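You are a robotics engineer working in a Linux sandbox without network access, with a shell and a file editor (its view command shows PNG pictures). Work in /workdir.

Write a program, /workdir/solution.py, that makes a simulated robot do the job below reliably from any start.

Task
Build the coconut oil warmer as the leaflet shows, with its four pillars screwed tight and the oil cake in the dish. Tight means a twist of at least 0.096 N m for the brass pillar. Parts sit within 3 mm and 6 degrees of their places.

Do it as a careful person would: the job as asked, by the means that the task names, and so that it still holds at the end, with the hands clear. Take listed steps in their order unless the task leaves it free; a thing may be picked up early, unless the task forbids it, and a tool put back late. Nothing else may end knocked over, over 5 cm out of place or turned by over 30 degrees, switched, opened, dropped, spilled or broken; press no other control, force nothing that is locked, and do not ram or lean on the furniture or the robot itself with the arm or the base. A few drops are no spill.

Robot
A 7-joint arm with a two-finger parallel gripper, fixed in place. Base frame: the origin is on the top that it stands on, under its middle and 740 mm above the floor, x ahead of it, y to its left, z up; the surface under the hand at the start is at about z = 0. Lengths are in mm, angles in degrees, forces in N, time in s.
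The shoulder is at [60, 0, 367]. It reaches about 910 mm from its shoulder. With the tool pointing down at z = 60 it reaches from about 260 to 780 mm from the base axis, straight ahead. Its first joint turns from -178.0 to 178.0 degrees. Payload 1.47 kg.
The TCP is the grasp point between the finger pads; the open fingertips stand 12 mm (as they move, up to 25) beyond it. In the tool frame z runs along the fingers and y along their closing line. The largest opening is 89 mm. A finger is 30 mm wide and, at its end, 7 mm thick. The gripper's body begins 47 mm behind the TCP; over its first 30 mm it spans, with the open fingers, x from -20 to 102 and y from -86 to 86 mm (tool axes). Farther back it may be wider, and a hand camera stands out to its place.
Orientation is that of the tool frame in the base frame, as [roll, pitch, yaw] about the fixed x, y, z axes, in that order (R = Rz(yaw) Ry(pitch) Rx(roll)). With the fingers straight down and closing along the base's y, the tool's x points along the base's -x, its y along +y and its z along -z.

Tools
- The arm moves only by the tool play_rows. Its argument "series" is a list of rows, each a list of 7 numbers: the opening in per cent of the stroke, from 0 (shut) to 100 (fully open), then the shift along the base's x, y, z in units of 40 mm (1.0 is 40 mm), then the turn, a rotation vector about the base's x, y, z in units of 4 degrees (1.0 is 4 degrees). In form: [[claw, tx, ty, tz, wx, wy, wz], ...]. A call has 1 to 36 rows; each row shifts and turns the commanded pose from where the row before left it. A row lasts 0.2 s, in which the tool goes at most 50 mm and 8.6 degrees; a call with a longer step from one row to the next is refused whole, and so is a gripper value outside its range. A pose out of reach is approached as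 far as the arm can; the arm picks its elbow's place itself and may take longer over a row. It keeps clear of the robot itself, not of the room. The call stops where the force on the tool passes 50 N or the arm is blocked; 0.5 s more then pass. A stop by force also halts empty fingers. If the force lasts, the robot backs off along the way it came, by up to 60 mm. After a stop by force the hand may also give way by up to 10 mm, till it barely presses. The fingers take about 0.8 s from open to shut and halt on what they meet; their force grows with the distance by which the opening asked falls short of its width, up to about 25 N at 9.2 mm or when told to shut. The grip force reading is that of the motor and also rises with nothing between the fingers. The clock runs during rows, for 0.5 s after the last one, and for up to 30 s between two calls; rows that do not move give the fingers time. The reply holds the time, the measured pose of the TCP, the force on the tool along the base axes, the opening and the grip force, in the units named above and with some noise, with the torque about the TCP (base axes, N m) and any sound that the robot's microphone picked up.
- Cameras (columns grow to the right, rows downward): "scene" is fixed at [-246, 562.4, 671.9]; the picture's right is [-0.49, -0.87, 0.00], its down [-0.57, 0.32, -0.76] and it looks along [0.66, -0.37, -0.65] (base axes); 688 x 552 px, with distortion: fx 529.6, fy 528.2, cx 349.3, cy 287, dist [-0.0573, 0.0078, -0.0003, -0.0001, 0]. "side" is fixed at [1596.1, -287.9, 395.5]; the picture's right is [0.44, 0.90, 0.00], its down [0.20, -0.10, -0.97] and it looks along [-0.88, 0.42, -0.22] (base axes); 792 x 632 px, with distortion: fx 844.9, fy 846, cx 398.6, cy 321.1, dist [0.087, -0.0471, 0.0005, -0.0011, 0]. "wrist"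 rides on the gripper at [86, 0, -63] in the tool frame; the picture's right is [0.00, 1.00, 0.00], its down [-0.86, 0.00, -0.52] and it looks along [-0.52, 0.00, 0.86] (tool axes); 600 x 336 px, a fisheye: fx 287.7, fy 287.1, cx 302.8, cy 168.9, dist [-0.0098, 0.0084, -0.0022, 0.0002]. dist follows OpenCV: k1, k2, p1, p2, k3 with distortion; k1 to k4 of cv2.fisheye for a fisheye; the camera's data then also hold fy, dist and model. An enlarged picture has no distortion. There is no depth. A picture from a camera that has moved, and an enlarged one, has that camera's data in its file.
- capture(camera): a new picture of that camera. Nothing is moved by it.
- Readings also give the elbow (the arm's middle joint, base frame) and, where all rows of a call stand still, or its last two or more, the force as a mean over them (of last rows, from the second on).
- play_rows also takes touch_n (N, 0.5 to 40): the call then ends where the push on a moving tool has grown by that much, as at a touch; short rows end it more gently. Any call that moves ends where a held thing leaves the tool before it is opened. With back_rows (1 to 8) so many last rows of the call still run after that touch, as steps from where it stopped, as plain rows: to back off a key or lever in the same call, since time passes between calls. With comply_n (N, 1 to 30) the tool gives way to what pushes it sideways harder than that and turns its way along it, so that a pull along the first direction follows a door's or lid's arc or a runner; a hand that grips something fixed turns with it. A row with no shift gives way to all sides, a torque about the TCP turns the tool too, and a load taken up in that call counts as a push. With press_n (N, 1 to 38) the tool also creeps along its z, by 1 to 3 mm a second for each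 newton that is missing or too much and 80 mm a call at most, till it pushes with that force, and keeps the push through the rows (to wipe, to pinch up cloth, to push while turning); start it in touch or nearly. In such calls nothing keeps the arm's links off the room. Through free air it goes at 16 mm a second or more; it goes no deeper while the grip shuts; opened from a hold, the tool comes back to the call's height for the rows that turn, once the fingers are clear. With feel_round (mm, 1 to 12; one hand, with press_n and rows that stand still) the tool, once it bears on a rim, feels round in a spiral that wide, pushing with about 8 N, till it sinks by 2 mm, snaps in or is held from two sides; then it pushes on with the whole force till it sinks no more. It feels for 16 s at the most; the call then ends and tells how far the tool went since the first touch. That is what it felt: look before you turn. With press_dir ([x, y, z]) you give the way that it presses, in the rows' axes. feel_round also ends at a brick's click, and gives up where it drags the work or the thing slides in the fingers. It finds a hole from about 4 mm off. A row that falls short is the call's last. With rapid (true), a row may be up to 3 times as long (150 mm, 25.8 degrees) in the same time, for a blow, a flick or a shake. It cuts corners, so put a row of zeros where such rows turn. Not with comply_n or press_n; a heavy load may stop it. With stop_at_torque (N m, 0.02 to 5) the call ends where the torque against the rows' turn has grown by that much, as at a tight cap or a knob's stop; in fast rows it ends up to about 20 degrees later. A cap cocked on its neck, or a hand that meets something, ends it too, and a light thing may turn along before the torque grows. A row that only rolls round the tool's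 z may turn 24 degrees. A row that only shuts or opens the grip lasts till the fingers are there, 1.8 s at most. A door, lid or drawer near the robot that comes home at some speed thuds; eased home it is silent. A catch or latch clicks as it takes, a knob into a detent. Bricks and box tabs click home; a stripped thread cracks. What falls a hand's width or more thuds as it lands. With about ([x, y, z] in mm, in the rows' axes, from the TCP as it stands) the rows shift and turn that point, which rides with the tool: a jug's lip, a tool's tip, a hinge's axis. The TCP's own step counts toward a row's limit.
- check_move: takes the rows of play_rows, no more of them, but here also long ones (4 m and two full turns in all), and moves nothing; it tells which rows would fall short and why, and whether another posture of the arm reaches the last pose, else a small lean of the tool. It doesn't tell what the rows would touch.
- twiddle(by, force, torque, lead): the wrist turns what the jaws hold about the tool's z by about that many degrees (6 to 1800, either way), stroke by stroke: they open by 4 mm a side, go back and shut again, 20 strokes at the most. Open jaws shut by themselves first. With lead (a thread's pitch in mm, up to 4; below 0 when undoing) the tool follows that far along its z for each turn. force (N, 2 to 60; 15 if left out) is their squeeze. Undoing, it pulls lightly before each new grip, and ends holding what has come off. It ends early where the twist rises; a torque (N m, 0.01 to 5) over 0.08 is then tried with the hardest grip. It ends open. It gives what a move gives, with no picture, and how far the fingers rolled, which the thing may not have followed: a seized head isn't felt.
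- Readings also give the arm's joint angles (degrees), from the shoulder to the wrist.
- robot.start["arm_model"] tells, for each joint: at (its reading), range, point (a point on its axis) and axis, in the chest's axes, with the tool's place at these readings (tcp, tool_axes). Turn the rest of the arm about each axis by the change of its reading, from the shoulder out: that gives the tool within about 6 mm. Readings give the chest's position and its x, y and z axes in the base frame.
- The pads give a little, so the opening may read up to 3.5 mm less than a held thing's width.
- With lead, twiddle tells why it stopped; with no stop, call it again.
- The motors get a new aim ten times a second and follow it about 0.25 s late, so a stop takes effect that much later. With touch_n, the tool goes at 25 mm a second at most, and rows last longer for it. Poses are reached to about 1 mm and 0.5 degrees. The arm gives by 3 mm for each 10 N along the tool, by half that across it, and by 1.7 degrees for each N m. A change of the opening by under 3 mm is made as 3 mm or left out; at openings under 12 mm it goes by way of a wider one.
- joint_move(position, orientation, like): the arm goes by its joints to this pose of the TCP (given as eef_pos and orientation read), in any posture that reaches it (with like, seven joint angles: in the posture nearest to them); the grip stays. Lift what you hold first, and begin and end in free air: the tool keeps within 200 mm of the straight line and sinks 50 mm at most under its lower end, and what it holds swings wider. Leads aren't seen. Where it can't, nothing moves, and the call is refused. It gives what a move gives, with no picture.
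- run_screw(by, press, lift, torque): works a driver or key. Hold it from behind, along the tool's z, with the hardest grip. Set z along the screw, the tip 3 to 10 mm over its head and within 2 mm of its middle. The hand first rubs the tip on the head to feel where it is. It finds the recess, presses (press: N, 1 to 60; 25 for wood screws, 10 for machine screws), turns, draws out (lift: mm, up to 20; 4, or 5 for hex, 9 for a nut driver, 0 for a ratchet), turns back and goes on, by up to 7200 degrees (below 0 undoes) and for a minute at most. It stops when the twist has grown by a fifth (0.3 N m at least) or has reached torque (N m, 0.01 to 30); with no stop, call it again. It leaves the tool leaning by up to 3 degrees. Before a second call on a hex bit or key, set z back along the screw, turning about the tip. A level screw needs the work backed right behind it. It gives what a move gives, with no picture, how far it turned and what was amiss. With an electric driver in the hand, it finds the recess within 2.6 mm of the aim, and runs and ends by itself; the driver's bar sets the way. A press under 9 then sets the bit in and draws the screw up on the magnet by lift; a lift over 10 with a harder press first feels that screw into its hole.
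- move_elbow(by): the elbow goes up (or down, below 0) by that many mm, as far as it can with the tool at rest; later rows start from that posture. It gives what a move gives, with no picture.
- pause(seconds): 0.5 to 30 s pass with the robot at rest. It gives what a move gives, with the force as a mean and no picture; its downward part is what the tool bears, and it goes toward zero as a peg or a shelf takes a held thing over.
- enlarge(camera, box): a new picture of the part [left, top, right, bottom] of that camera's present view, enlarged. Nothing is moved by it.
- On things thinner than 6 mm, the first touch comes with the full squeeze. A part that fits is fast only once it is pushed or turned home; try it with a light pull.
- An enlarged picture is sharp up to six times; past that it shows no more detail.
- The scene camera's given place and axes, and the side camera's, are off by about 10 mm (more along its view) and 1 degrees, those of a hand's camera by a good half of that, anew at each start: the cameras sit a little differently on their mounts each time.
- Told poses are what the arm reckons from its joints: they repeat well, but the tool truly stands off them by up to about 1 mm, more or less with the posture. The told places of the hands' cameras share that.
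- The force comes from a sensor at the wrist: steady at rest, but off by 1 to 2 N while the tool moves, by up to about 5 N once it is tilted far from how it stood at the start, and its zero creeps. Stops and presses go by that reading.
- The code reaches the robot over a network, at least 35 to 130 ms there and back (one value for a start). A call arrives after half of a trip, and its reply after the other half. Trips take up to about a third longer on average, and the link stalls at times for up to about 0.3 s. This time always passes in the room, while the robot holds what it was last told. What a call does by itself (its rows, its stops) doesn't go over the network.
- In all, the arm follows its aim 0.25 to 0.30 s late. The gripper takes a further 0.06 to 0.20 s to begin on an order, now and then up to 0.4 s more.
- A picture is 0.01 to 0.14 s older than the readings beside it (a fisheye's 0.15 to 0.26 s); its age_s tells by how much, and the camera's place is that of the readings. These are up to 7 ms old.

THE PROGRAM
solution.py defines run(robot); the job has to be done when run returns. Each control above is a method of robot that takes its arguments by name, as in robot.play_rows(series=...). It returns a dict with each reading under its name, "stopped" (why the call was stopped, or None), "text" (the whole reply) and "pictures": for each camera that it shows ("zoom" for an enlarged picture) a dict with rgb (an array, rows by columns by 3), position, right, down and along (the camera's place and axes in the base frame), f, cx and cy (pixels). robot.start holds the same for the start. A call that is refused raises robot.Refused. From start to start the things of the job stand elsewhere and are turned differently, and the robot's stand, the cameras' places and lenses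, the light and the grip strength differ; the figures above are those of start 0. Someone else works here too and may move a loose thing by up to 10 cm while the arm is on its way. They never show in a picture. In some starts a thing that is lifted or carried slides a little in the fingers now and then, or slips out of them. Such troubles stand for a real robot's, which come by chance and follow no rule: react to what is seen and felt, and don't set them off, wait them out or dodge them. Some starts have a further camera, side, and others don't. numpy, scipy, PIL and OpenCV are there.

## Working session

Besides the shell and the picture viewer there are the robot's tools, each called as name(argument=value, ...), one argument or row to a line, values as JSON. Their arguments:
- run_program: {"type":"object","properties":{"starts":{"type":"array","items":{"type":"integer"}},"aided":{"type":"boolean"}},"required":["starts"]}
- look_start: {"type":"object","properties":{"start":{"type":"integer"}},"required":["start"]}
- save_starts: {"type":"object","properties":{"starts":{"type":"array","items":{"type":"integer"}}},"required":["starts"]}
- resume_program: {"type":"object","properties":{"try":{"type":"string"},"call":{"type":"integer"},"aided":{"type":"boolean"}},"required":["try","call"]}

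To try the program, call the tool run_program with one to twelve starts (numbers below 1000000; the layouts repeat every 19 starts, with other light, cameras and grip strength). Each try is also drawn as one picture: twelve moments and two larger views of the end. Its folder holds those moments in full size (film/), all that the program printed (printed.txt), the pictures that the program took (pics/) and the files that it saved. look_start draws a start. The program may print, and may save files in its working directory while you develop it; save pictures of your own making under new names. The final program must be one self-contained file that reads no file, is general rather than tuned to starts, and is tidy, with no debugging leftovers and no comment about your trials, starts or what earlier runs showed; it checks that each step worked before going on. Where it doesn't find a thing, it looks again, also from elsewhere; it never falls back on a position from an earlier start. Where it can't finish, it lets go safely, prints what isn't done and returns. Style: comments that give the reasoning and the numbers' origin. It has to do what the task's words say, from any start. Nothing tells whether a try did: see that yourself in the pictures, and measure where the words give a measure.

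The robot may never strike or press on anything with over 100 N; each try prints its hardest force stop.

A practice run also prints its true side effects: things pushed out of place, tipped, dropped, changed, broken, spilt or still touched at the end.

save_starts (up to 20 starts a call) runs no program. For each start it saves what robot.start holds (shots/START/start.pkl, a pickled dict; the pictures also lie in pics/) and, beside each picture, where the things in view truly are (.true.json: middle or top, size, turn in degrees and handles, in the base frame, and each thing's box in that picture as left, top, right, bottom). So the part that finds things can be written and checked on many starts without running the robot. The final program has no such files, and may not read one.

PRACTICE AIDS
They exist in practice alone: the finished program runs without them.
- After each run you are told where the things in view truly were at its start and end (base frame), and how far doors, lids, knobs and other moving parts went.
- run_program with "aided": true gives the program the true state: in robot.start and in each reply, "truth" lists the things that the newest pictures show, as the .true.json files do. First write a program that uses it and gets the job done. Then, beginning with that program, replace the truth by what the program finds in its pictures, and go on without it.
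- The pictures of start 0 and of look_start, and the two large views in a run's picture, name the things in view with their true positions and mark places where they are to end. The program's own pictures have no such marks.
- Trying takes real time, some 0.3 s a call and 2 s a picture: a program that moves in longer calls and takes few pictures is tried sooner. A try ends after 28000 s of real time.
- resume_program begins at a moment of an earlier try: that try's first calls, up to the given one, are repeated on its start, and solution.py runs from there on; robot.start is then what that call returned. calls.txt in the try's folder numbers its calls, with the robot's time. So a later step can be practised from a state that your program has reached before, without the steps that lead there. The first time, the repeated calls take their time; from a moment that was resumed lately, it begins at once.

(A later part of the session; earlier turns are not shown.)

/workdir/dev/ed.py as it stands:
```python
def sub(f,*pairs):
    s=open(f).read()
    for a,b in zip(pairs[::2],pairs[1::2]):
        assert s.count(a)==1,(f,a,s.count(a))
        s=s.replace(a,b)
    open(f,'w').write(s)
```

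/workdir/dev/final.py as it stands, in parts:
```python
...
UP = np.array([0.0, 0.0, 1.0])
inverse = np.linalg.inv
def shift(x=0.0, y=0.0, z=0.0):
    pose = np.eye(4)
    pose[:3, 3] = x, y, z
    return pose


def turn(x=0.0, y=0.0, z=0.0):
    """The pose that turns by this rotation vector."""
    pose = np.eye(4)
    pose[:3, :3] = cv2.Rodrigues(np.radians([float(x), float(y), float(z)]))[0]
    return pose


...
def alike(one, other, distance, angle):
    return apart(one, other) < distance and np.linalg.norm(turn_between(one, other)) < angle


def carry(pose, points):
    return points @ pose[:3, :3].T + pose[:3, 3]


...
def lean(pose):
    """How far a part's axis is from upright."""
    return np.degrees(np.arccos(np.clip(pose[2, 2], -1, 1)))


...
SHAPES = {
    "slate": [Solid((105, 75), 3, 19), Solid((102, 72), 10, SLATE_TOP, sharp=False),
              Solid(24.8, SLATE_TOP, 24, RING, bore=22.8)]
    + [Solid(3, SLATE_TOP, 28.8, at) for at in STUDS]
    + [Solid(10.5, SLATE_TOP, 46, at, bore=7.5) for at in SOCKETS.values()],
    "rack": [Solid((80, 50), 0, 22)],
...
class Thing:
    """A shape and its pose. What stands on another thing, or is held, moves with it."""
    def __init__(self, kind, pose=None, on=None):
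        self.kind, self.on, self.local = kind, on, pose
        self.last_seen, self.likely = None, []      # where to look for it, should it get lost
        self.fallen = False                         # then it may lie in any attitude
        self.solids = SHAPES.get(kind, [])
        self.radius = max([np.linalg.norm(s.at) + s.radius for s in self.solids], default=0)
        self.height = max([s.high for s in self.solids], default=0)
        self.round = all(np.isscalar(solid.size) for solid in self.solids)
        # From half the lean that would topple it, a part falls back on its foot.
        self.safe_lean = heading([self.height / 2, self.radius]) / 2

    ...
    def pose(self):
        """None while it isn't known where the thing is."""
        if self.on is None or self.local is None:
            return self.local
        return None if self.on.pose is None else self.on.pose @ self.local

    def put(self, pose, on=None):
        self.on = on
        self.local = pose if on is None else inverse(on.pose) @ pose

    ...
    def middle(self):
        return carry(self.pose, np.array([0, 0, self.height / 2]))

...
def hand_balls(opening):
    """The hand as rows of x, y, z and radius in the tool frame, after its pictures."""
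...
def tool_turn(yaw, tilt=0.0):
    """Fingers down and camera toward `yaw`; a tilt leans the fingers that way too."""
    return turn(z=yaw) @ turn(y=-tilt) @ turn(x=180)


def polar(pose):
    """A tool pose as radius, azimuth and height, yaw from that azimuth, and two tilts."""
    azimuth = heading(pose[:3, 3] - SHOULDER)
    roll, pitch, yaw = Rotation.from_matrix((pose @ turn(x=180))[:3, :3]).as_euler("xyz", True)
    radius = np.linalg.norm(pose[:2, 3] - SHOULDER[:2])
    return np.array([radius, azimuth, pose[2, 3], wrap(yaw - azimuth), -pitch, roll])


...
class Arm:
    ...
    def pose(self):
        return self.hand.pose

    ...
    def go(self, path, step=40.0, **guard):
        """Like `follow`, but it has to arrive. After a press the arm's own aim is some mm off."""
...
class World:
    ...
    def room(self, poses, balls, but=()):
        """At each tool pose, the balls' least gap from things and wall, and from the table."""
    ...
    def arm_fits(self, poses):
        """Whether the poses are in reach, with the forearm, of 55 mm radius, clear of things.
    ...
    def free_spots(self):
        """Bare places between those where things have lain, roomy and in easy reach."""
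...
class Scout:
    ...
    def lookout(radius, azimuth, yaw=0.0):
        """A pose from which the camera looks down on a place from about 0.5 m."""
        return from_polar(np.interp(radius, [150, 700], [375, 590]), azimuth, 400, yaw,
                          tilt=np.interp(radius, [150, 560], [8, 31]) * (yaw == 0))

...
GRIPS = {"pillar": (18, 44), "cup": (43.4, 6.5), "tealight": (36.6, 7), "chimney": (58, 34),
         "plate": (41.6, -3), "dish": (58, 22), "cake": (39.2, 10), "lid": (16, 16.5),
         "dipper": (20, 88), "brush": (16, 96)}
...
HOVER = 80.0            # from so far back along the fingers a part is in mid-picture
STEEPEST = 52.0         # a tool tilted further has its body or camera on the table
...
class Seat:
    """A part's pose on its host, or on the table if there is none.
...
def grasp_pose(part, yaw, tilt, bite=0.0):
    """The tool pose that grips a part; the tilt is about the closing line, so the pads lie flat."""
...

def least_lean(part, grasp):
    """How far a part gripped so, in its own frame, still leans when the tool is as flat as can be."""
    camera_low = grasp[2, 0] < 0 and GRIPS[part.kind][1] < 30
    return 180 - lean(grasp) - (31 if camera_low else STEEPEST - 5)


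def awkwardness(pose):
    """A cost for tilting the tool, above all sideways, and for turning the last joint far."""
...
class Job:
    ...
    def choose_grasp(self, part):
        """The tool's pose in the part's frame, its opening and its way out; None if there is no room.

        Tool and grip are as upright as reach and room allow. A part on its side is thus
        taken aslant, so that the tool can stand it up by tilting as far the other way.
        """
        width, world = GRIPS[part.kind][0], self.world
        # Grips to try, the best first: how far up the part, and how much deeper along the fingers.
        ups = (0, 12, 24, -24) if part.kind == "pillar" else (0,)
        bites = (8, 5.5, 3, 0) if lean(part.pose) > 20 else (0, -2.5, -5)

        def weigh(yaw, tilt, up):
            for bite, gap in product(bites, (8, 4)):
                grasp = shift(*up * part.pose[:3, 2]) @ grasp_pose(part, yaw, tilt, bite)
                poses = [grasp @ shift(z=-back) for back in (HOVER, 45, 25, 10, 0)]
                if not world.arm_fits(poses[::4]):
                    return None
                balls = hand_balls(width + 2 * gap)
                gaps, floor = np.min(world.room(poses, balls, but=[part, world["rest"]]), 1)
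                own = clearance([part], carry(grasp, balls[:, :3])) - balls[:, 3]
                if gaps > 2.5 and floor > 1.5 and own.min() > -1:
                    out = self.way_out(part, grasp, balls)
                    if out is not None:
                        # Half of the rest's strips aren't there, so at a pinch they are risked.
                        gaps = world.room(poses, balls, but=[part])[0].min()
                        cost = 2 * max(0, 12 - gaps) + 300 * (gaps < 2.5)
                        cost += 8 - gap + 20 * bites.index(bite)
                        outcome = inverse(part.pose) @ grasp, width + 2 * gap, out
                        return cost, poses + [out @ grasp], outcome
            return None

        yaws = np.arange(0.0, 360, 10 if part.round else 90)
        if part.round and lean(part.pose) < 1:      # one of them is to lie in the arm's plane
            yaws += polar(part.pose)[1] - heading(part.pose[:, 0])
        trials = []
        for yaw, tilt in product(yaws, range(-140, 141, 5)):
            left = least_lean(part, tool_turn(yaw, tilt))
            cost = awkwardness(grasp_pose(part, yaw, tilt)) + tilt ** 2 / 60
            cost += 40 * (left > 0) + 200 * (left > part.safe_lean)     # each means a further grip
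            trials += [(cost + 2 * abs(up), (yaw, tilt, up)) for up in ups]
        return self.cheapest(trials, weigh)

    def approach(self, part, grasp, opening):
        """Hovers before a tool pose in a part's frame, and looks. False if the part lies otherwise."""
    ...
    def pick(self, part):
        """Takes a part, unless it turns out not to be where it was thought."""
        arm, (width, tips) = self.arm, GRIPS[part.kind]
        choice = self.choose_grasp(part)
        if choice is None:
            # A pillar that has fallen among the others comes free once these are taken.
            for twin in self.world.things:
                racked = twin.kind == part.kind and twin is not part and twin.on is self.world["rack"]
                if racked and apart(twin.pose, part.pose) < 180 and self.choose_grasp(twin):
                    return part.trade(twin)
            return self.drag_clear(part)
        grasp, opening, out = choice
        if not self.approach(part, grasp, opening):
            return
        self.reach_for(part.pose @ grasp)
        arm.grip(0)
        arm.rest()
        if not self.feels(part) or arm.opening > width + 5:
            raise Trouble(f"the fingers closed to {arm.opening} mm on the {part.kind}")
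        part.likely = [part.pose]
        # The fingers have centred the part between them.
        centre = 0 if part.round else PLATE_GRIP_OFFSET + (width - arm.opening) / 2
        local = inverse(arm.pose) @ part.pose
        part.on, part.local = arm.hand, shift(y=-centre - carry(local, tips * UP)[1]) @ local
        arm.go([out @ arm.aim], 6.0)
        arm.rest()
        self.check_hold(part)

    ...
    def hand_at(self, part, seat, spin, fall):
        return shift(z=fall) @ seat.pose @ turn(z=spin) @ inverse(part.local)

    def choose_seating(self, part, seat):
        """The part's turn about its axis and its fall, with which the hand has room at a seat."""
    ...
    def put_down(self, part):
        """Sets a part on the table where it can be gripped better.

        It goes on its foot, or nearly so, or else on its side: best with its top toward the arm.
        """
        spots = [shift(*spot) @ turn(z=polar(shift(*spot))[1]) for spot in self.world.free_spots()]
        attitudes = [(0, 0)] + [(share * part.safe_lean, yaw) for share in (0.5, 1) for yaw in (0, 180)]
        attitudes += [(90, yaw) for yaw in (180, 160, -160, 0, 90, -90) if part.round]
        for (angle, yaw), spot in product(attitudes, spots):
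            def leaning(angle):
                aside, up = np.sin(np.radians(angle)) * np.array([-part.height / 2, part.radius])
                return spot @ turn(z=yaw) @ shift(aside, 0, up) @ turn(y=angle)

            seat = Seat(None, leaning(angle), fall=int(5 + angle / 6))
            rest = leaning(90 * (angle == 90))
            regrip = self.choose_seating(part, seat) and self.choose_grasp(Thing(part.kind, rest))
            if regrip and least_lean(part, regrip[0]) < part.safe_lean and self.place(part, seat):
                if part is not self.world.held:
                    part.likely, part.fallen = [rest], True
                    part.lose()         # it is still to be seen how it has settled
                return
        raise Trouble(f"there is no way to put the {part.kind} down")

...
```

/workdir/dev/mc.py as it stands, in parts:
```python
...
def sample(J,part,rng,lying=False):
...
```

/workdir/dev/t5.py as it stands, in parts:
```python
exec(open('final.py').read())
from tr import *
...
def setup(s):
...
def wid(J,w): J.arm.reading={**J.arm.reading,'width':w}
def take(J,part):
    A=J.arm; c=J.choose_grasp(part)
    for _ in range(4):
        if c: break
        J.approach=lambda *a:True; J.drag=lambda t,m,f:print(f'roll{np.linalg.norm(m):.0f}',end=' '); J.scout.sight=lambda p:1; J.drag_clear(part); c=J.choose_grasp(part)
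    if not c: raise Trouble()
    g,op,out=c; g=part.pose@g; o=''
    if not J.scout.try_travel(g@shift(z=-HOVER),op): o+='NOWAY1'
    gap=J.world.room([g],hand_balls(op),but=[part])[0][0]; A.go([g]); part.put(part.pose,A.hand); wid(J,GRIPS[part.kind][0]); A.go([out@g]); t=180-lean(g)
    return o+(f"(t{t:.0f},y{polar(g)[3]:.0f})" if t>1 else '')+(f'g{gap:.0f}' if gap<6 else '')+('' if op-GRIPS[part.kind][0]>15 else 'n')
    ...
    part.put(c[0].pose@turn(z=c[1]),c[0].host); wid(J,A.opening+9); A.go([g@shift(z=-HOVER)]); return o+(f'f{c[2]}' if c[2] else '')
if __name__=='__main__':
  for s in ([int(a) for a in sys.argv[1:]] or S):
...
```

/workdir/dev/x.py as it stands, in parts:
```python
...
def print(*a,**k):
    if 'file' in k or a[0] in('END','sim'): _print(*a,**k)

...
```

View /workdir/runs/041_start80/film.png

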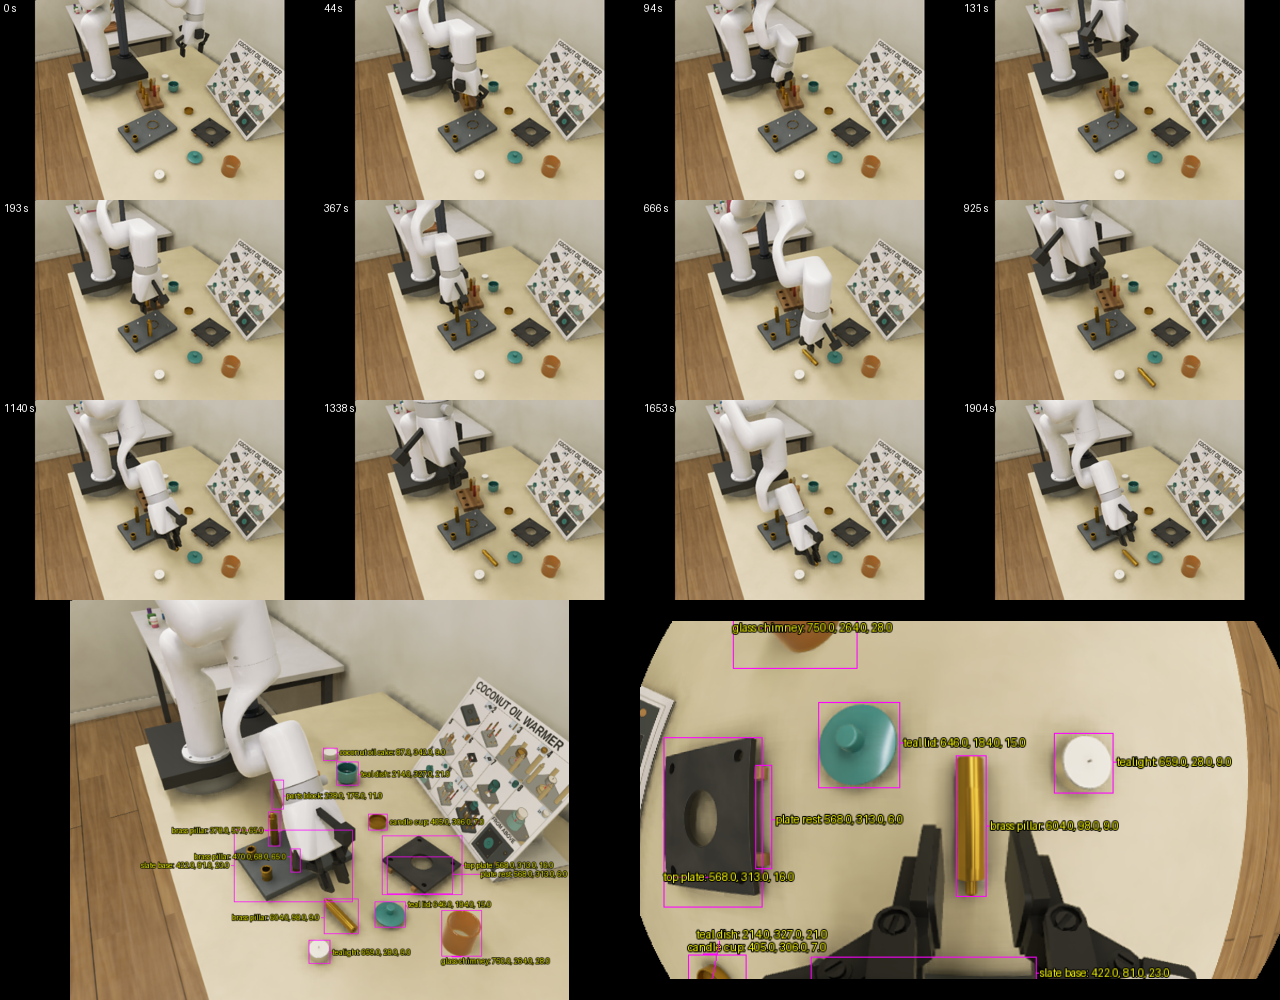

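```bash
cd /workdir/dev; cat tr.py | head -30; cat > l80.py <<'E'
import sys
src=open('t5.py').read().split("if __name__")[0].replace("final.py",sys.argv[1]); exec(src)
J=setup(4); W=J.world; A=J.arm
W['slate'].put(shift(422,81)@turn(z=-83))
steps=J.steps(); print([s.pose[:2,3] for p,s in steps[:4]])
for p,s in steps[:2]: p.put(shift(z=-4)@s.pose,s.host)
part,seat=steps[2]
part.put(shift(604,98,9)@turn(z=190)@shift(-44.5,0,0)@turn(y=90)); print(part.middle())
g,op,out=J.choose_grasp(part); G=part.pose@g; print('grasp',polar(G),'theta',180-lean(g),'left',least_lean(part,g),'safe',part.safe_lean,op,'local',g[:3,3])
A.go([G]); part.put(part.pose,A.hand); wid(J,18); A.go([out@G])
print('seat',J.choose_seating(part,seat))
spots=[shift(*spot)@turn(z=polar(shift(*spot))[1]) for spot in W.free_spots()]; print([(s[:2,3],polar(s)[0].round()) for s in spots])
shut,opened=hand_balls(18),hand_balls(27)
for (angle,yaw),spot in product([(0,0)]+[(sh*part.safe_lean,y) for sh in(.5,1) for y in(0,180)],spots):
    aside,up=np.sin(np.radians(angle))*np.array([-part.height/2,part.radius]); P=spot@turn(z=yaw)@shift(aside,0,up)@turn(y=angle); s=Seat(None,P,fall=int(5+angle/6)); o=[]
    for spin in range(0,360,10):
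        goal=J.hand_at(part,s,spin,0); aw=awkwardness(goal)
        if aw==np.inf: continue
        poses=[shift(z=u)@goal for u in(HOVER,45,25,10,0)]+[goal@shift(z=-b) for b in(25,HOVER)]
        if all(map(posture,poses[::2])):
            gaps,floor=W.room(poses,np.vstack([shut,opened])); o.append((int(polar(goal)[3]),int(polar(goal)[4]),W.arm_fits(poses[::2]),int(gaps.min()),int(floor.min())))
    print(round(angle,1),yaw,spot[:2,3],J.choose_seating(part,s),o)
E
python3 l80.py final_041.py; python3 l80.py final_035.py | head -14
```

```text
import json,glob,pickle,numpy as np
def truth(s):
    T={}
    for f in glob.glob(f'/workdir/shots/{s}/pics/*.true.json'):
        for t in json.load(open(f))['things']: T[(t['name'],tuple(t['centre']))]=t
    return list(T.values())
def start(s): return pickle.load(open(f'/workdir/shots/{s}/start.pkl','rb'))
S=[0]+list(range(2,19))
[array([470.,  69.]), array([379.,  58.]), array([367., 149.]), array([459., 160.])]
[604.  98.   9.]
grasp [572.  10.  30.  -0.  40.  -0.] theta 50.0 left 3.0 safe 5.716840632713336 34 local [-21.   0.  25.]
seat (300, 0)
[(array([596.,  98.]), np.float64(544.0)), (array([310., 316.]), np.float64(403.0)), (array([465., 276.]), np.float64(490.0)), (array([366., 263.]), np.float64(404.0))]
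0 0 [596.  98.] None [(-107, -49, np.True_, 22, -19), (-97, -50, np.True_, 21, -19), (-87, -49, np.True_, 22, -19), (-77, -49, np.True_, 14, -19), (77, -49, np.True_, -15, -19), (87, -50, np.True_, -19, -19), (97, -49, np.True_, -18, -19), (107, -49, np.True_, -8, -19)]
0 0 [310. 316.] None [(-96, -49, np.True_, -6, -19), (-86, -50, np.True_, 10, -19), (-77, -50, np.True_, 10, -19), (-67, -49, np.True_, -3, -19), (-57, -49, np.True_, -11, -19), (-47, -49, np.True_, -7, -19), (-38, -49, np.True_, 4, -19), (38, -49, np.True_, -9, -19), (47, -49, np.True_, 0, -19), (57, -49, np.True_, 1, -19), (67, -50, np.True_, -2, -19), (77, -49, np.True_, -3, -19), (86, -49, np.True_, -2, -19), (96, -50, np.True_, -1, -19)]
0 0 [465. 276.] None [(-97, -50, np.True_, 9, -19), (-87, -49, np.True_, 8, -19), (-77, -50, np.True_, 6, -19), (-67, -50, np.True_, 5, -19), (67, -50, np.True_, 7, -19), (77, -49, np.True_, 5, -19), (87, -50, np.True_, 5, -19), (97, -49, np.True_, 6, -19)]
0 0 [366. 263.] None [(-96, -49, np.True_, -27, -19), (-86, -49, np.True_, -27, -19), (-77, -50, np.True_, -27, -19), (-67, -50, np.True_, -16, -19), (-57, -49, np.True_, 5, -19), (-47, -49, np.True_, -14, -19), (-38, -49, np.True_, -22, -19), (38, -49, np.True_, -1, -19), (47, -49, np.True_, -1, -19), (57, -50, np.True_, 0, -19), (67, -49, np.True_, 3, -19), (77, -50, np.True_, 6, -19), (86, -49, np.True_, 10, -19), (96, -49, np.True_, -1, -19)]
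2.9 0 [596.  98.] None [(-110, -48, np.True_, 21, -16), (-101, -49, np.True_, 20, -17), (-91, -49, np.True_, 21, -18), (-81, -50, np.True_, 16, -20), (81, -50, np.True_, -16, -20), (91, -49, np.True_, -19, -18), (101, -49, np.True_, -18, -17), (110, -48, np.True_, -7, -16)]
2.9 0 [310. 316.] None [(-110, -48, np.True_, -18, -16), (-100, -49, np.True_, -7, -17), (-90, -49, np.True_, 10, -18), (-80, -50, np.True_, 11, -20), (-70, -50, np.True_, -2, -21), (-60, -51, np.True_, -11, -22), (-50, -51, np.True_, -9, -22), (50, -51, np.True_, -2, -22), (60, -51, np.True_, 2, -22), (70, -50, np.True_, 0, -21), (80, -50, np.True_, -1, -20), (90, -49, np.True_, 0, -18), (100, -49, np.True_, 0, -17), (110, -48, np.True_, -11, -16)]
2.9 0 [465. 276.] None [(-110, -48, np.True_, -13, -16), (-100, -49, np.True_, 7, -17), (-90, -49, np.True_, 8, -18), (-80, -50, np.True_, 5, -20), (-70, -50, np.True_, 3, -21), (70, -50, np.True_, 7, -21), (80, -50, np.True_, 5, -20), (90, -49, np.True_, 6, -18), (100, -49, np.True_, 7, -17), (110, -48, np.True_, 9, -16)]
2.9 0 [366. 263.] None [(-110, -48, np.True_, -25, -16), (-100, -49, np.True_, -26, -17), (-90, -49, np.True_, -27, -18), (-80, -50, np.True_, -27, -20), (-70, -50, np.True_, -18, -21), (-60, -51, np.True_, 4, -22), (-50, -51, np.True_, -13, -22), (50, -51, np.True_, -1, -22), (60, -51, np.True_, 1, -22), (70, -50, np.True_, 4, -21), (80, -50, np.True_, 8, -20), (90, -49, np.True_, 11, -18), (100, -49, np.True_, -2, -17), (110, -48, np.True_, -20, -16)]
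2.9 180 [596.  98.] None [(64, -48, np.True_, -8, -16), (74, -49, np.True_, -15, -17), (84, -49, np.True_, -19, -18), (94, -50, np.True_, -18, -20), (-94, -50, np.True_, 23, -20), (-84, -49, np.True_, 23, -18), (-74, -49, np.True_, 13, -17), (-64, -48, np.True_, 1, -16)]
2.9 180 [310. 316.] None [(26, -47, np.True_, -8, -13), (36, -47, np.True_, -4, -14), (45, -48, np.True_, 4, -14), (54, -48, np.True_, 0, -15), (64, -48, np.True_, -3, -16), (73, -49, np.True_, -4, -17), (83, -49, np.True_, -3, -18), (93, -50, np.True_, -2, -20), (-93, -50, np.True_, -5, -20), (-83, -49, np.True_, 11, -18), (-73, -49, np.True_, 9, -17), (-64, -48, np.True_, -3, -16), (-54, -48, np.True_, -10, -15), (-45, -48, np.True_, -5, -14), (-36, -47, np.True_, 6, -14), (-26, -47, np.True_, 22, -13)]
2.9 180 [465. 276.] None [(55, -48, np.True_, 2, -15), (64, -48, np.True_, 8, -16), (74, -49, np.True_, 5, -17), (84, -49, np.True_, 4, -18), (94, -50, np.True_, 5, -20), (-94, -50, np.True_, 11, -20), (-84, -49, np.True_, 9, -18), (-74, -49, np.True_, 7, -17), (-64, -48, np.True_, 6, -16), (-55, -48, np.True_, 0, -15)]
2.9 180 [366. 263.] None [(36, -47, np.True_, -1, -14), (45, -48, np.True_, -1, -14), (54, -48, np.True_, 0, -15), (64, -48, np.True_, 2, -16), (73, -49, np.True_, 5, -17), (83, -49, np.True_, 9, -18), (93, -50, np.True_, 0, -20), (-93, -50, np.True_, -27, -20), (-83, -49, np.True_, -27, -18), (-73, -49, np.True_, -26, -17), (-64, -48, np.True_, -14, -16), (-54, -48, np.True_, 3, -15), (-45, -48, np.True_, -14, -14), (-36, -47, np.True_, -15, -14)]
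5.7 0 [596.  98.] None [(-113, -47, np.True_, 20, -14), (-104, -48, np.True_, 19, -16), (-94, -49, np.True_, 19, -18), (-84, -50, np.True_, 17, -20), (84, -50, np.True_, -16, -20), (94, -49, np.True_, -19, -18), (104, -48, np.True_, -17, -16), (113, -47, np.True_, -5, -14)]
5.7 0 [310. 316.] None [(-113, -47, np.True_, -16, -14), (-103, -48, np.True_, -8, -16), (-93, -49, np.True_, 9, -18), (-83, -50, np.True_, 13, -20), (83, -50, np.True_, 0, -20), (93, -49, np.True_, 1, -18), (103, -48, np.True_, 0, -16), (113, -47, np.True_, -11, -14)]
5.7 0 [465. 276.] None [(-113, -47, np.True_, -15, -14), (-104, -48, np.True_, 5, -16), (-94, -49, np.True_, 8, -18), (-84, -50, np.True_, 4, -20), (84, -50, np.True_, 5, -20), (94, -49, np.True_, 6, -18), (104, -48, np.True_, 8, -16), (113, -47, np.True_, 10, -14)]
5.7 0 [366. 263.] None [(-113, -47, np.True_, -23, -14), (-103, -48, np.True_, -25, -16), (-93, -49, np.True_, -26, -18), (-83, -50, np.True_, -26, -20), (83, -50, np.True_, 9, -20), (93, -49, np.True_, 12, -18), (103, -48, np.True_, -4, -16), (113, -47, np.True_, -19, -14)]
5.7 180 [596.  98.] None [(61, -47, np.True_, -6, -14), (71, -48, np.True_, -15, -16), (80, -49, np.True_, -19, -18), (90, -50, np.True_, -18, -20), (-90, -50, np.True_, 24, -20), (-80, -49, np.True_, 23, -18), (-71, -48, np.True_, 12, -16), (-61, -47, np.True_, 0, -14)]
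5.7 180 [310. 316.] None [(16, -44, np.True_, -2, -6), (25, -44, np.True_, -3, -7), (34, -45, np.True_, 0, -8), (43, -46, np.True_, 8, -10), (52, -46, np.True_, 0, -12), (61, -47, np.True_, -4, -14), (70, -48, np.True_, -5, -16), (80, -49, np.True_, -5, -18), (90, -50, np.True_, -4, -20), (-90, -50, np.True_, -4, -20), (-80, -49, np.True_, 12, -18), (-70, -48, np.True_, 8, -16), (-61, -47, np.True_, -4, -14), (-52, -46, np.True_, -9, -12), (-43, -46, np.True_, -3, -10), (-34, -45, np.True_, 8, -8), (-25, -44, np.True_, 23, -7), (-16, -44, np.True_, 25, -6)]
5.7 180 [465. 276.] None [(52, -46, np.True_, 5, -12), (61, -47, np.True_, 9, -14), (71, -48, np.True_, 6, -16), (80, -49, np.True_, 4, -18), (90, -50, np.True_, 5, -20), (-90, -50, np.True_, 11, -20), (-80, -49, np.True_, 9, -18), (-71, -48, np.True_, 8, -16), (-61, -47, np.True_, 6, -14), (-52, -46, np.True_, 3, -12)]
5.7 180 [366. 263.] None [(16, -44, np.True_, 3, -6), (25, -44, np.True_, 0, -7), (34, -45, np.True_, 0, -8), (43, -46, np.True_, -1, -10), (52, -46, np.True_, -1, -12), (61, -47, np.True_, 0, -14), (70, -48, np.True_, 3, -16), (80, -49, np.True_, 7, -18), (90, -50, np.True_, 1, -20), (-90, -50, np.True_, -26, -20), (-80, -49, np.True_, -26, -18), (-70, -48, np.True_, -24, -16), (-61, -47, np.True_, -12, -14), (-52, -46, np.True_, 2, -12), (-43, -46, np.True_, -10, -10), (-34, -45, np.True_, -14, -8), (-25, -44, np.True_, -12, -7), (-16, -44, np.True_, -11, -6)]
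[array([470.,  69.]), array([379.,  58.]), array([367., 149.]), array([459., 160.])]
[604.  98.   9.]
grasp [572.  10.  30.  -0.  40.  -0.] theta 50.0 left 3.0 safe 5.716840632713336 34 local [-21.   0.  25.]
seat (300, 0)
[(array([596.,  98.]), np.float64(544.0)), (array([310., 316.]), np.float64(403.0)), (array([465., 276.]), np.float64(490.0)), (array([366., 263.]), np.float64(404.0))]
0 0 [596.  98.] None [(-107, -49, np.True_, 22, -19), (-97, -50, np.True_, 21, -19), (-87, -49, np.True_, 22, -19), (-77, -49, np.True_, 14, -19), (77, -49, np.True_, -15, -19), (87, -50, np.True_, -19, -19), (97, -49, np.True_, -18, -19), (107, -49, np.True_, -8, -19)]
0 0 [310. 316.] None [(-96, -49, np.True_, -6, -19), (-86, -50, np.True_, 10, -19), (-77, -50, np.True_, 10, -19), (-67, -49, np.True_, -3, -19), (-57, -49, np.True_, -11, -19), (-47, -49, np.True_, -7, -19), (-38, -49, np.True_, 4, -19), (38, -49, np.True_, -9, -19), (47, -49, np.True_, 0, -19), (57, -49, np.True_, 1, -19), (67, -50, np.True_, -2, -19), (77, -49, np.True_, -3, -19), (86, -49, np.True_, -2, -19), (96, -50, np.True_, -1, -19)]
0 0 [465. 276.] None [(-97, -50, np.True_, 9, -19), (-87, -49, np.True_, 8, -19), (-77, -50, np.True_, 6, -19), (-67, -50, np.True_, 5, -19), (67, -50, np.True_, 7, -19), (77, -49, np.True_, 5, -19), (87, -50, np.True_, 5, -19), (97, -49, np.True_, 6, -19)]
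0 0 [366. 263.] None [(-96, -49, np.True_, -27, -19), (-86, -49, np.True_, -27, -19), (-77, -50, np.True_, -27, -19), (-67, -50, np.True_, -16, -19), (-57, -49, np.True_, 5, -19), (-47, -49, np.True_, -14, -19), (-38, -49, np.True_, -22, -19), (38, -49, np.True_, -1, -19), (47, -49, np.True_, -1, -19), (57, -50, np.True_, 0, -19), (67, -49, np.True_, 3, -19), (77, -50, np.True_, 6, -19), (86, -49, np.True_, 10, -19), (96, -49, np.True_, -1, -19)]
2.9 0 [596.  98.] None [(-110, -48, np.True_, 21, -16), (-101, -49, np.True_, 20, -17), (-91, -49, np.True_, 21, -18), (-81, -50, np.True_, 16, -20), (81, -50, np.True_, -16, -20), (91, -49, np.True_, -19, -18), (101, -49, np.True_, -18, -17), (110, -48, np.True_, -7, -16)]
2.9 0 [310. 316.] None [(-110, -48, np.True_, -18, -16), (-100, -49, np.True_, -7, -17), (-90, -49, np.True_, 10, -18), (-80, -50, np.True_, 11, -20), (-70, -50, np.True_, -2, -21), (-60, -51, np.True_, -11, -22), (-50, -51, np.True_, -9, -22), (50, -51, np.True_, -2, -22), (60, -51, np.True_, 2, -22), (70, -50, np.True_, 0, -21), (80, -50, np.True_, -1, -20), (90, -49, np.True_, 0, -18), (100, -49, np.True_, 0, -17), (110, -48, np.True_, -11, -16)]
2.9 0 [465. 276.] None [(-110, -48, np.True_, -13, -16), (-100, -49, np.True_, 7, -17), (-90, -49, np.True_, 8, -18), (-80, -50, np.True_, 5, -20), (-70, -50, np.True_, 3, -21), (70, -50, np.True_, 7, -21), (80, -50, np.True_, 5, -20), (90, -49, np.True_, 6, -18), (100, -49, np.True_, 7, -17), (110, -48, np.True_, 9, -16)]
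2.9 0 [366. 263.] None [(-110, -48, np.True_, -25, -16), (-100, -49, np.True_, -26, -17), (-90, -49, np.True_, -27, -18), (-80, -50, np.True_, -27, -20), (-70, -50, np.True_, -18, -21), (-60, -51, np.True_, 4, -22), (-50, -51, np.True_, -13, -22), (50, -51, np.True_, -1, -22), (60, -51, np.True_, 1, -22), (70, -50, np.True_, 4, -21), (80, -50, np.True_, 8, -20), (90, -49, np.True_, 11, -18), (100, -49, np.True_, -2, -17), (110, -48, np.True_, -20, -16)]
2.9 180 [596.  98.] None [(64, -48, np.True_, -8, -16), (74, -49, np.True_, -15, -17), (84, -49, np.True_, -19, -18), (94, -50, np.True_, -18, -20), (-94, -50, np.True_, 23, -20), (-84, -49, np.True_, 23, -18), (-74, -49, np.True_, 13, -17), (-64, -48, np.True_, 1, -16)]
```

```bash
cd /workdir/runs/041_start80; ls pics | grep png | sed -n '60,135p' | tr '\n' ' '; cat /workdir/dev/mont.py
```

```text
1139_wrist.png 1143_zoom.png 1144_wrist.png 1151_zoom.png 1161_zoom.png 1168_zoom.png 1178_wrist.png 117_zoom.png 1182_zoom.png 1183_zoom.png 1184_zoom.png 1185_wrist.png 118_wrist.png 1193_zoom.png 1194_wrist.png 1198_zoom.png 1199_wrist.png 1207_zoom.png 1215_zoom.png 1222_zoom.png 1231_wrist.png 1235_zoom.png 1236_zoom.png 1237_zoom.png 1238_wrist.png 1247_zoom.png 1248_wrist.png 124_zoom.png 1252_zoom.png 1253_wrist.png 1261_zoom.png 1270_zoom.png 1279_zoom.png 137_zoom.png 142_zoom.png 143_zoom.png 156_zoom.png 157_zoom.png 162_zoom.png 176_zoom.png 177_zoom.png 183_zoom.png 184_zoom.png 193_zoom.png 211_zoom.png 212_zoom.png 229_zoom.png 230_zoom.png 235_zoom.png 249_zoom.png 250_zoom.png 257_zoom.png 258_zoom.png 268_zoom.png 278_wrist.png 282_zoom.png 283_wrist.png 287_zoom.png 288_wrist.png 293_zoom.png 294_wrist.png 299_zoom.png 300_wrist.png 308_zoom.png 309_wrist.png 313_zoom.png 314_wrist.png 323_zoom.png 324_wrist.png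 331_zoom.png 332_wrist.png 336_zoom.png 337_wrist.png 343_zoom.png 351_zoom.png 361_zoom.png import sys, cv2, numpy as np
def mont(files,out,cols=4,w=500):
    ims=[]
    for f in files:
        im=cv2.imread(f) if isinstance(f,str) else f
        im=cv2.resize(im,(w,int(im.shape[0]*w/im.shape[1])),interpolation=cv2.INTER_AREA if im.shape[1]>w else cv2.INTER_CUBIC)
        if isinstance(f,str): cv2.putText(im,f.split('/')[-1][:-4],(4,16),0,.5,(0,0,255),1)
        ims.append(im)
    h=max(i.shape[0] for i in ims)
    ims=[np.pad(i,((0,h-i.shape[0]),(0,0),(0,0))) for i in ims]
    while len(ims)%cols: ims.append(np.zeros_like(ims[0]))
    cv2.imwrite(out,np.vstack([np.hstack(ims[i:i+cols]) for i in range(0,len(ims),cols)]))
if __name__=='__main__':
    mont(sys.argv[4:],sys.argv[1],int(sys.argv[2]),int(sys.argv[3]))
```

```bash
cd /workdir/dev; cat mc3.py; echo -----; cat mc2.py; echo ------; cat drop2.py
```

```text
from mc import *
import warnings; warnings.simplefilter('ignore')
def flow(J,part,seat):
    o=''
    def place(part,seat):
        r=put(J,part,[seat]); J._o=f"DOWN(L{lean(part.pose):.0f}){r} "; return r is not None
    J.place=place
    for _ in range(4):
        try: o+=take(J,part)
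        except Trouble: return o+'NOGRASP'
        r=put(J,part,[seat])
        if r is not None: return o+r
        try: J.put_down(part); o+=J._o; part.put(part.likely[0])
        except Trouble: return o+'NOPUT'
    return o+'NOEND'
def prep(s,k):
    J=setup(s); st=J.steps()
    for part,seat in st[:k]: part.put(seat.pose if part.kind!='pillar' else shift(z=-4)@seat.pose,seat.host)
    return J,*st[k]
if __name__=='__main__':
  half=int(sys.argv[1]); out=[]; tot=0; rel=0
  if sys.argv[2]=='again': C=pickle.load(open(f'mc3_{half}.pkl','rb'))
  else:
    C=[]; rng=np.random.default_rng(int(sys.argv[2])*2+half)
    for _ in range(int(sys.argv[3])):
        s=rng.choice(list(S)); k=rng.choice([4,5,8,10] if len(sys.argv)>4 else [0,1,2,3,4,5,6,8,9,11,12]); J,part,seat=prep(s,k)
        if part.pose is None: continue
        sample(J,part,rng,True)
        if len(sys.argv)>4:
            part.put(shift(*part.middle()[:2],part.height)@turn(x=180))
            if J.world.gap(part)<0 or polar(part.pose)[0]<230: continue
        C.append((s,k,part.pose))
  for s,k,P in C:
    J,part,seat=prep(s,k); part.put(P); m=part.middle(); tot+=1
    near=min(J.world.known(but=part),key=lambda t:clearance([t],carry(P,part.skin())).min()); g=clearance([near],carry(P,part.skin())).min()
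    J.arm.go([J.scout.lookout(*polar(P)[:2])]); wid(J,88); t=time.time(); o=flow(J,part,seat); rel+='DOWN' in o
    if 'NO' in o or time.time()-t>40:
        print(s,k,part.kind,f"r{polar(shift(*m))[0]:.0f} top{wrap(heading(P[:,2])-polar(P)[1]):.0f} {near.kind}{g:.0f}",o,f'{time.time()-t:.0f}s',flush=True); out.append((s,k,P))
  print(len(out),'of',tot,'relays',rel)
  if sys.argv[2]!='again': pickle.dump(out,open(f'mc3_{half}.pkl','wb'))
-----
from t5 import *
import pickle,warnings; warnings.simplefilter('ignore')
half=int(sys.argv[1]); C=pickle.load(open(f'mc_{sys.argv[2]}{half}.pkl','rb'))
if sys.argv[2]=='m' and half==0: C.append((14,10,shift(8.6,208.4)))
bad=[]
for s,k,P in C:
    J=setup(s); st=J.steps()
    for part,seat in st[:k]: part.put(seat.pose if part.kind!='pillar' else shift(z=-4)@seat.pose,seat.host)
    part,seat=st[k]; part.put(P)
    if polar(shift(*part.middle()))[0]>850: continue
    J.arm.go([J.scout.lookout(*polar(P)[:2])]); wid(J,88); t=time.time()
    try: o=take(J,part); r=put(J,part,[seat]); o+='RELAY' if r is None else r
    except Trouble: o='NO'; bad.append((s,k,P))
    print(s,part.kind[:3],P[:2,3],o,f'{time.time()-t:.0f}s',end='; ',flush=True)
print('\n',len(bad),'of',len(C)); pickle.dump(bad,open(f'mc_{sys.argv[2]}b{half}.pkl','wb'))
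------

# ---- random deliberate drops, to practise the recovery
KINDS=__KINDS__; RATE=__RATE__
_R=[None]; _dropped=set(); _T=[None]
_ga=Spy.__getattr__
def _truth(r,kind=None):
    return [(t.get('name'),t.get('middle') or t.get('top'),t.get('size')) for t in r.get('truth',[])]
_rows0=Arm._rows; _follow=Arm.follow; _act=Arm.act
def _follow2(s,path,step=40.0,**g):
    s._step=step
    try: return _follow(s,path,step,**g)
    finally: s._step=None
Arm.follow=_follow2
def _act2(s,control,**k):
    j=_J[0]; p=j.world.held; step=getattr(s,'_step',None)
    if _R[0] is None: _R[0]=np.random.default_rng(int(abs(j.robot.start['pictures']['scene']['position'][0])*1000)+__SEED__)
    if control=='play_rows' and p is not None and id(p) not in _dropped and p.kind in KINDS and step in RATE and 'touch_n' not in k:
        rows=k['series']; hit=np.flatnonzero(_R[0].random(len(rows))<RATE[step])
        if len(hit) and not (step==6.0 and hit[0]<3):
            n=int(hit[0]); _dropped.add(id(p)); c=min(100,100*(s.opening+12)/OPEN)
            rows=(rows[:n]+[[c,*r[1:]] for r in rows[n:n+4]]+[[c,0,0,0,0,0,0]]*3)[:36]
            _act(s,'play_rows',series=rows); at=p.pose[:3,3].round(); _act(s,'pause',seconds=1); _act(s,'play_rows',series=[[c,0,0,.5,0,0,0]]*2); _act(s,'play_rows',series=[[0,0,0,0,0,0,0]])
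            log('DROP',p.kind,step,at,s.opening); _dump(j,p.kind); _T[0]=s.reading['t']; _C[0]=0
            return dict(stopped='the held thing left the tool')
    return _act(s,control,**k)
Arm.act=_act2
def _build(s):
    s.persist(s.prepare)
    for part,seat in s.steps():
        try:
            _T[0]=None; _C[0]=0; s.persist(lambda:s.advance(part,seat))
            if _T[0]: _O.append(f"{part.kind}:{s.arm.reading['t']-_T[0]:.0f}")
        except (Trouble,Cap,s.robot.Refused) as e:
            _C[0]=0
            log('FAIL',part.kind,e); _O.append(f'FAIL {part.kind} {e}'[:70]); s.robot.capture(camera='scene'); s.let_go(); s.robot.capture(camera='wrist')
            if s.world.held: s.world.held.lose()
            if part.pose is None: s.world.things.remove(part); s.world.loose[:]=[t for t in s.world.loose if t is not part]
            if part.kind in('cup','plate','dish') or sum('FAIL' in o for o in _O)>1: break
    _print(*_O)
_O=[]; Job.build=_build
_print=print
def print(*a,**k):
    if 'file' in k or a[0] in('END','sim'): _print(*a,**k)

class Cap(Exception): pass
_C=[0]; _ex=Scout.examine
def _ex2(s,*a):
    _C[0]+=1
    if _C[0]>8: raise Cap('too many looks')
    return _ex(s,*a)
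Scout.examine=_ex2
```

```bash
cd /workdir/dev; mkdir -p bak041; cp p1.py p2.py p3.py p4.py p5.py bak041/; python3 - <<'E'
from ed import sub
sub('p5.py','''def least_lean(part, grasp):
    """How far a part gripped so, in its own frame, still leans when the tool is as flat as can be."""
    camera_low = grasp[2, 0] < 0 and GRIPS[part.kind][1] < 30
    return 180 - lean(grasp) - (31 if camera_low else STEEPEST - 5)
''','''def least_lean(part, yaw, tilt, up):
    """How far a part gripped so still leans on the table when the tool is as flat as can be.

    With a low grip, the camera meets the table first if it is on the tool's lower side.
    """
    grasp = tool_turn(yaw, tilt)
    camera_low = grasp[2, 0] < 0 and GRIPS[part.kind][1] + up < 30
    return 180 - lean(grasp) - (31 if camera_low else STEEPEST - 5)
''',
'''        """The tool's pose in the part's frame, its opening and its way out; None if there is no room.
''','''        """The tool's pose in the part's frame, its opening, way out and least lean; or None.
''',
'''                        outcome = inverse(part.pose) @ grasp, width + 2 * gap, out
''','''                        left = least_lean(part, yaw, tilt, up)
                        outcome = inverse(part.pose) @ grasp, width + 2 * gap, out, left
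''',
'''            left = least_lean(part, tool_turn(yaw, tilt))
            cost = awkwardness(grasp_pose(part, yaw, tilt)) + tilt ** 2 / 60
            cost += 40 * (left > 0) + 200 * (left > part.safe_lean)     # each means a further grip
            trials += [(cost + 2 * abs(up), (yaw, tilt, up)) for up in ups]
''','''            cost = awkwardness(grasp_pose(part, yaw, tilt)) + tilt ** 2 / 60
            for up in ups:
                left = least_lean(part, yaw, tilt, up)
                further_grips = 40 * (left > 0) + 200 * (left > part.safe_lean)
                trials.append((cost + further_grips + 2 * abs(up), (yaw, tilt, up)))
''',
'''        grasp, opening, out = choice
''','''        grasp, opening, out, _ = choice
''',
'''            regrip = self.choose_seating(part, seat) and self.choose_grasp(Thing(part.kind, rest))
            if regrip and least_lean(part, regrip[0]) < part.safe_lean and self.place(part, seat):
                if part is not self.world.held:
''','''            if angle == 90 and any(alike(rest, earlier, 40, 15) for earlier in part.laid):
                continue        # lying so has led nowhere before
            regrip = self.choose_seating(part, seat) and self.choose_grasp(Thing(part.kind, rest))
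            if regrip and regrip[-1] < part.safe_lean and self.place(part, seat):
                if part is not self.world.held:
                    part.laid.append(rest)
''')
sub('p1.py','''        self.solids = SHAPES.get(kind, [])
''','''        self.laid = []                              # how it was put down to be gripped anew
        self.solids = SHAPES.get(kind, [])
''')
E
cat p1.py p2.py p3.py p4.py p5.py > final.py; sed -i 's/g,op,out=c;/g,op,out=c[:3];/' t5.py; cat mc.py | head -30
cat > l81.py <<'E'
import sys,warnings; warnings.simplefilter('ignore')
src=open('t5.py').read().split("if __name__")[0].replace("final.py",sys.argv[1]); exec(src)
def flow(J,part,seat,hard=False):
    o=''
    def place(part,seat):
        r=put(J,part,[seat]); J._o=f"DOWN(L{lean(part.pose):.0f}@{part.middle()[:2]}){r} "; return r is not None
    J.place=place
    for _ in range(5):
        try: o+=take(J,part)
        except Trouble: return o+'NOGRASP'
        r=None if hard and 180-lean(inverse(part.local))>35 else put(J,part,[seat])
        if r is not None: return o+r
        try: J.put_down(part); o+=J._o; part.put(part.likely[0])
        except Trouble: return o+'NOPUT'
    return o+'NOEND'
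if __name__=='__main__':
  for x,y,a in((604,98,190),(560,150,100),(540,200,20)):
    J=setup(4); W=J.world; W['slate'].put(shift(422,81)@turn(z=-83)); steps=J.steps()
    for p,s in steps[:2]: p.put(shift(z=-4)@s.pose,s.host)
    part,seat=steps[2]; part.put(shift(x,y,9)@turn(z=a)@shift(-44.5,0,0)@turn(y=90)); t=time.time()
    print(flow(J,part,seat,True),round(time.time()-t),flush=True)
E
(python3 l81.py final_041.py > o1.txt &  python3 l81.py final.py > o2.txt; wait); cat o1.txt; echo; cat o2.txt
```

```text
from t5 import *
import pickle
def sample(J,part,rng,lying=False):
    W=J.world; p0=part.pose; on=part.on
    for _ in range(200):
        if lying:
            a=rng.uniform(0,1); base=a*p0[:3,3]+(1-a)*W['slate'].pose[:3,3]; m=base*[1,1,0]+rng.uniform(0,130)*toward(rng.uniform(0,360))
            P=shift(*m)@turn(z=rng.uniform(0,360))@shift(z=part.radius)@turn(y=-90)@shift(z=-part.height/2)
            part.put(P); d=P[:3,1]*rng.choice([-1,1])
            gap=lambda:clearance(W.known(but=part),carry(part.pose,part.skin())).min()
            if gap()<0: continue
            for _ in range(int(rng.uniform(0,250))):   # rolls till it meets something
                if gap()<1: break
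                part.put(shift(*d)@part.pose)
            if polar(part.pose)[0]<820: return
        else:
            part.put(shift(*rng.uniform(40,100)*toward(rng.uniform(0,360)))@p0@shift(z=-12*(part.kind=='plate')))
            if clearance(W.known(but=part),carry(part.pose,part.skin())).min()>8: return
    part.put(p0,on)
if __name__=='__main__':
  half=int(sys.argv[1]); lying=sys.argv[2]=='l'; n=int(sys.argv[3]); out=[]; tot=0
  for s in list(S)[half::2]:
    J=setup(s); rng=np.random.default_rng(s); o=f'{s}:'
    for k,(part,seat) in enumerate(J.steps()):
        if part.pose is not None and ((part.kind=='pillar') if lying else part.kind in LOOKS):
            p0,on=part.pose,part.on
            for _ in range(n):
                part.put(p0,on); sample(J,part,rng,lying); tot+=1; P=part.pose
                J.arm.go([J.scout.lookout(*polar(P)[:2])]); wid(J,88)
                if not J.choose_grasp(part):
(t40,y-0)DOWN(L90@[596.  98.]) (t41,y8)DOWN(L6@[310. 316.])f5  12
(t45,y-97)DOWN(L0@[596.  98.])  1
(t30,y-3)DOWN(L90@[596.  98.])f2 (t40,y-20)g6DOWN(L0@[596.  98.])  4

(t30,y-0)DOWN(L90@[465. 276.]) (t40,y0)DOWN(L0@[596.  98.])  5
(t45,y-97)DOWN(L0@[596.  98.])  2
(t30,y-3)DOWN(L90@[596.  98.])f2 (t40,y-20)g6DOWN(L0@[596.  98.])  5
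```

```bash
cd /workdir/dev; cat > l82.py <<'E'
exec(open('l81.py').read().split("if __name__=='__main__':\n  for x")[0])
exec(open('mc.py').read().split("if __name__")[0].replace('from t5 import *',''))
def flow(J,part,seat,hard,rng):
    o=''
    def place(part,seat):
        r=put(J,part,[seat]); J._o=f"D{lean(part.pose):.0f}{r} "; return r is not None
    J.place=place
    for _ in range(6):
        try: o+=take(J,part)
        except Trouble: return o+'NOGRASP'
        r=None if hard and 180-lean(inverse(part.local))>35 else put(J,part,[seat])
        if r is not None: return o+r
        try: J.put_down(part); o+=J._o; P=part.likely[0]; m=carry(P,44*UP)*[1,1,0]; part.put(shift(*m+[*rng.normal(0,5,2),0])@turn(z=rng.normal(0,3))@shift(*-m)@P)
        except Trouble: return o+'NOPUT'
    return o+'NOEND'
t0=time.time(); n=0; bad=0; downs=0
while time.time()-t0<330:
    rng=np.random.default_rng(1000+n); n+=1
    s=4 if n%4==0 else rng.choice(list(S)); k=2 if s==4 else rng.integers(4); J=setup(s); st=J.steps()
    if s==4: J.world['slate'].put(shift(422,81)@turn(z=-83))
    for p,q in st[:k]: p.put(shift(z=-4)@q.pose,q.host)
    part,seat=st[k]; sample(J,part,rng,True)
    if s==4: part.put(shift(*[600,98]+rng.normal(0,8,2),9)@turn(z=190+rng.normal(0,4))@shift(-44.5,0,0)@turn(y=90))
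    m=part.middle(); J.arm.go([J.scout.lookout(*polar(part.pose)[:2])]); wid(J,88); o=flow(J,part,seat,True,rng); bad+='NO' in o; downs+=o.count('D')
    print(n,s,k,m[:2],o,flush=True)
print('bad',bad,'of',n)
E
(python3 l82.py final_041.py > o1.txt &  python3 l82.py final.py > o2.txt; wait); tail -1 o1.txt o2.txt 2>/dev/null || (tail -n1 o1.txt; tail -n1 o2.txt); echo OLD; grep NO o1.txt; echo NEW; grep NO o2.txt; echo DIFF; diff o1.txt o2.txt | grep '^[<>]' | sort -k2,2n -s | cut -c1-150 | head -70
```

```text
bad 2 of 32
bad 2 of 38
OLD
17 12 0 [664. 184.] NOGRASP
21 16 2 [602. 132.] NOGRASP
NEW
17 12 0 [664. 184.] NOGRASP
21 16 2 [602. 132.] NOGRASP
DIFF
< roll40 25 11 1 [563. 256.] (t45,y-96)nD3f4 
> roll40 25 11 1 [563. 256.] (t20,y83)g3nD90f10 (t40,y-17)g4D0 
< bad 2 of 32
> bad 2 of 38
< 1 4 2 [602. 104.] (t40,y-0)D90 (t25,y4)D90 (t41,y11)D6f5 
> 1 4 2 [602. 104.] (t30,y-0)D90 (t45,y4)D0 
< 4 4 2 [603.  96.] (t40,y-4)D90 (t40,y-6)D90 (t41,y5)D6f5 
> 4 4 2 [603.  96.] (t30,y-5)D90 (t41,y-14)D0 
< 8 4 2 [586.  97.] (t25,y-1)D90 (t41,y5)D6f5 
> 8 4 2 [586.  97.] (t25,y-1)D90 (t46,y-13)D0 
< 11 13 0 [579. 385.] (t5,y16)g4nD90 (t50,y-25)D0f1 
> 11 13 0 [579. 385.] (t5,y16)g4nD90 (t41,y-34)D0 
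< 12 4 2 [611.  93.] (t40,y2)D90 (t41,y7)g6D6f5 
> 12 4 2 [611.  93.] (t30,y2)D90 (t46,y-10)D0 
< 18 18 3 [518. 374.] (t20,y-25)g3nD90f11 (t45,y3)g3nD3f3 
> 18 18 3 [518. 374.] (t20,y-25)g3nD90 (t30,y-17)D90 (t40,y-22)D0 
< 20 4 2 [595.  98.] (t41,y-6)D6f5 
> 20 4 2 [595.  98.] (t25,y2)D90 (t45,y1)D0 
< 22 4 2 [596.  96.] (t41,y4)D6f5 
> 22 4 2 [596.  96.] (t25,y-4)D90 (t40,y-1)D0 
< 24 4 2 [598.  88.] (t41,y5)D6f5 
> 24 4 2 [598.  88.] (t25,y-3)D90 (t40,y-1)D0 
< 28 4 2 [592. 103.] (t40,y-12)D90 (t25,y2)D90 (t25,y3)D90 (t40,y-3)D90 (t41,y-4)D6f5 
> 28 4 2 [592. 103.] (t30,y-12)D90 (t45,y2)D0 
< 32 4 2 [603.  89.] (t40,y6)D90 (t25,y-1)D90 (t41,y-4)D6f5 
> 32 4 2 [603.  89.] (t41,y-1)g4D0 
> 33 8 3 [ 386. -519.] g3D90 (t45,y-3)D0 
> 34 11 3 [650. 150.] D90 (t40,y-14)g4D0 
> 35 11 3 [693. 359.] (t46,y-88)D0 
> 36 4 2 [580.  90.] (t20,y6)D90 (t40,y1)D0 
> 37 7 1 [351. 214.] (t14,y-124)g4nD90 (t45,y-18)D0 
> 38 8 1 [ 522. -330.] (t25,y-20)g5nD90f2 (t40,y-20)D0 
```

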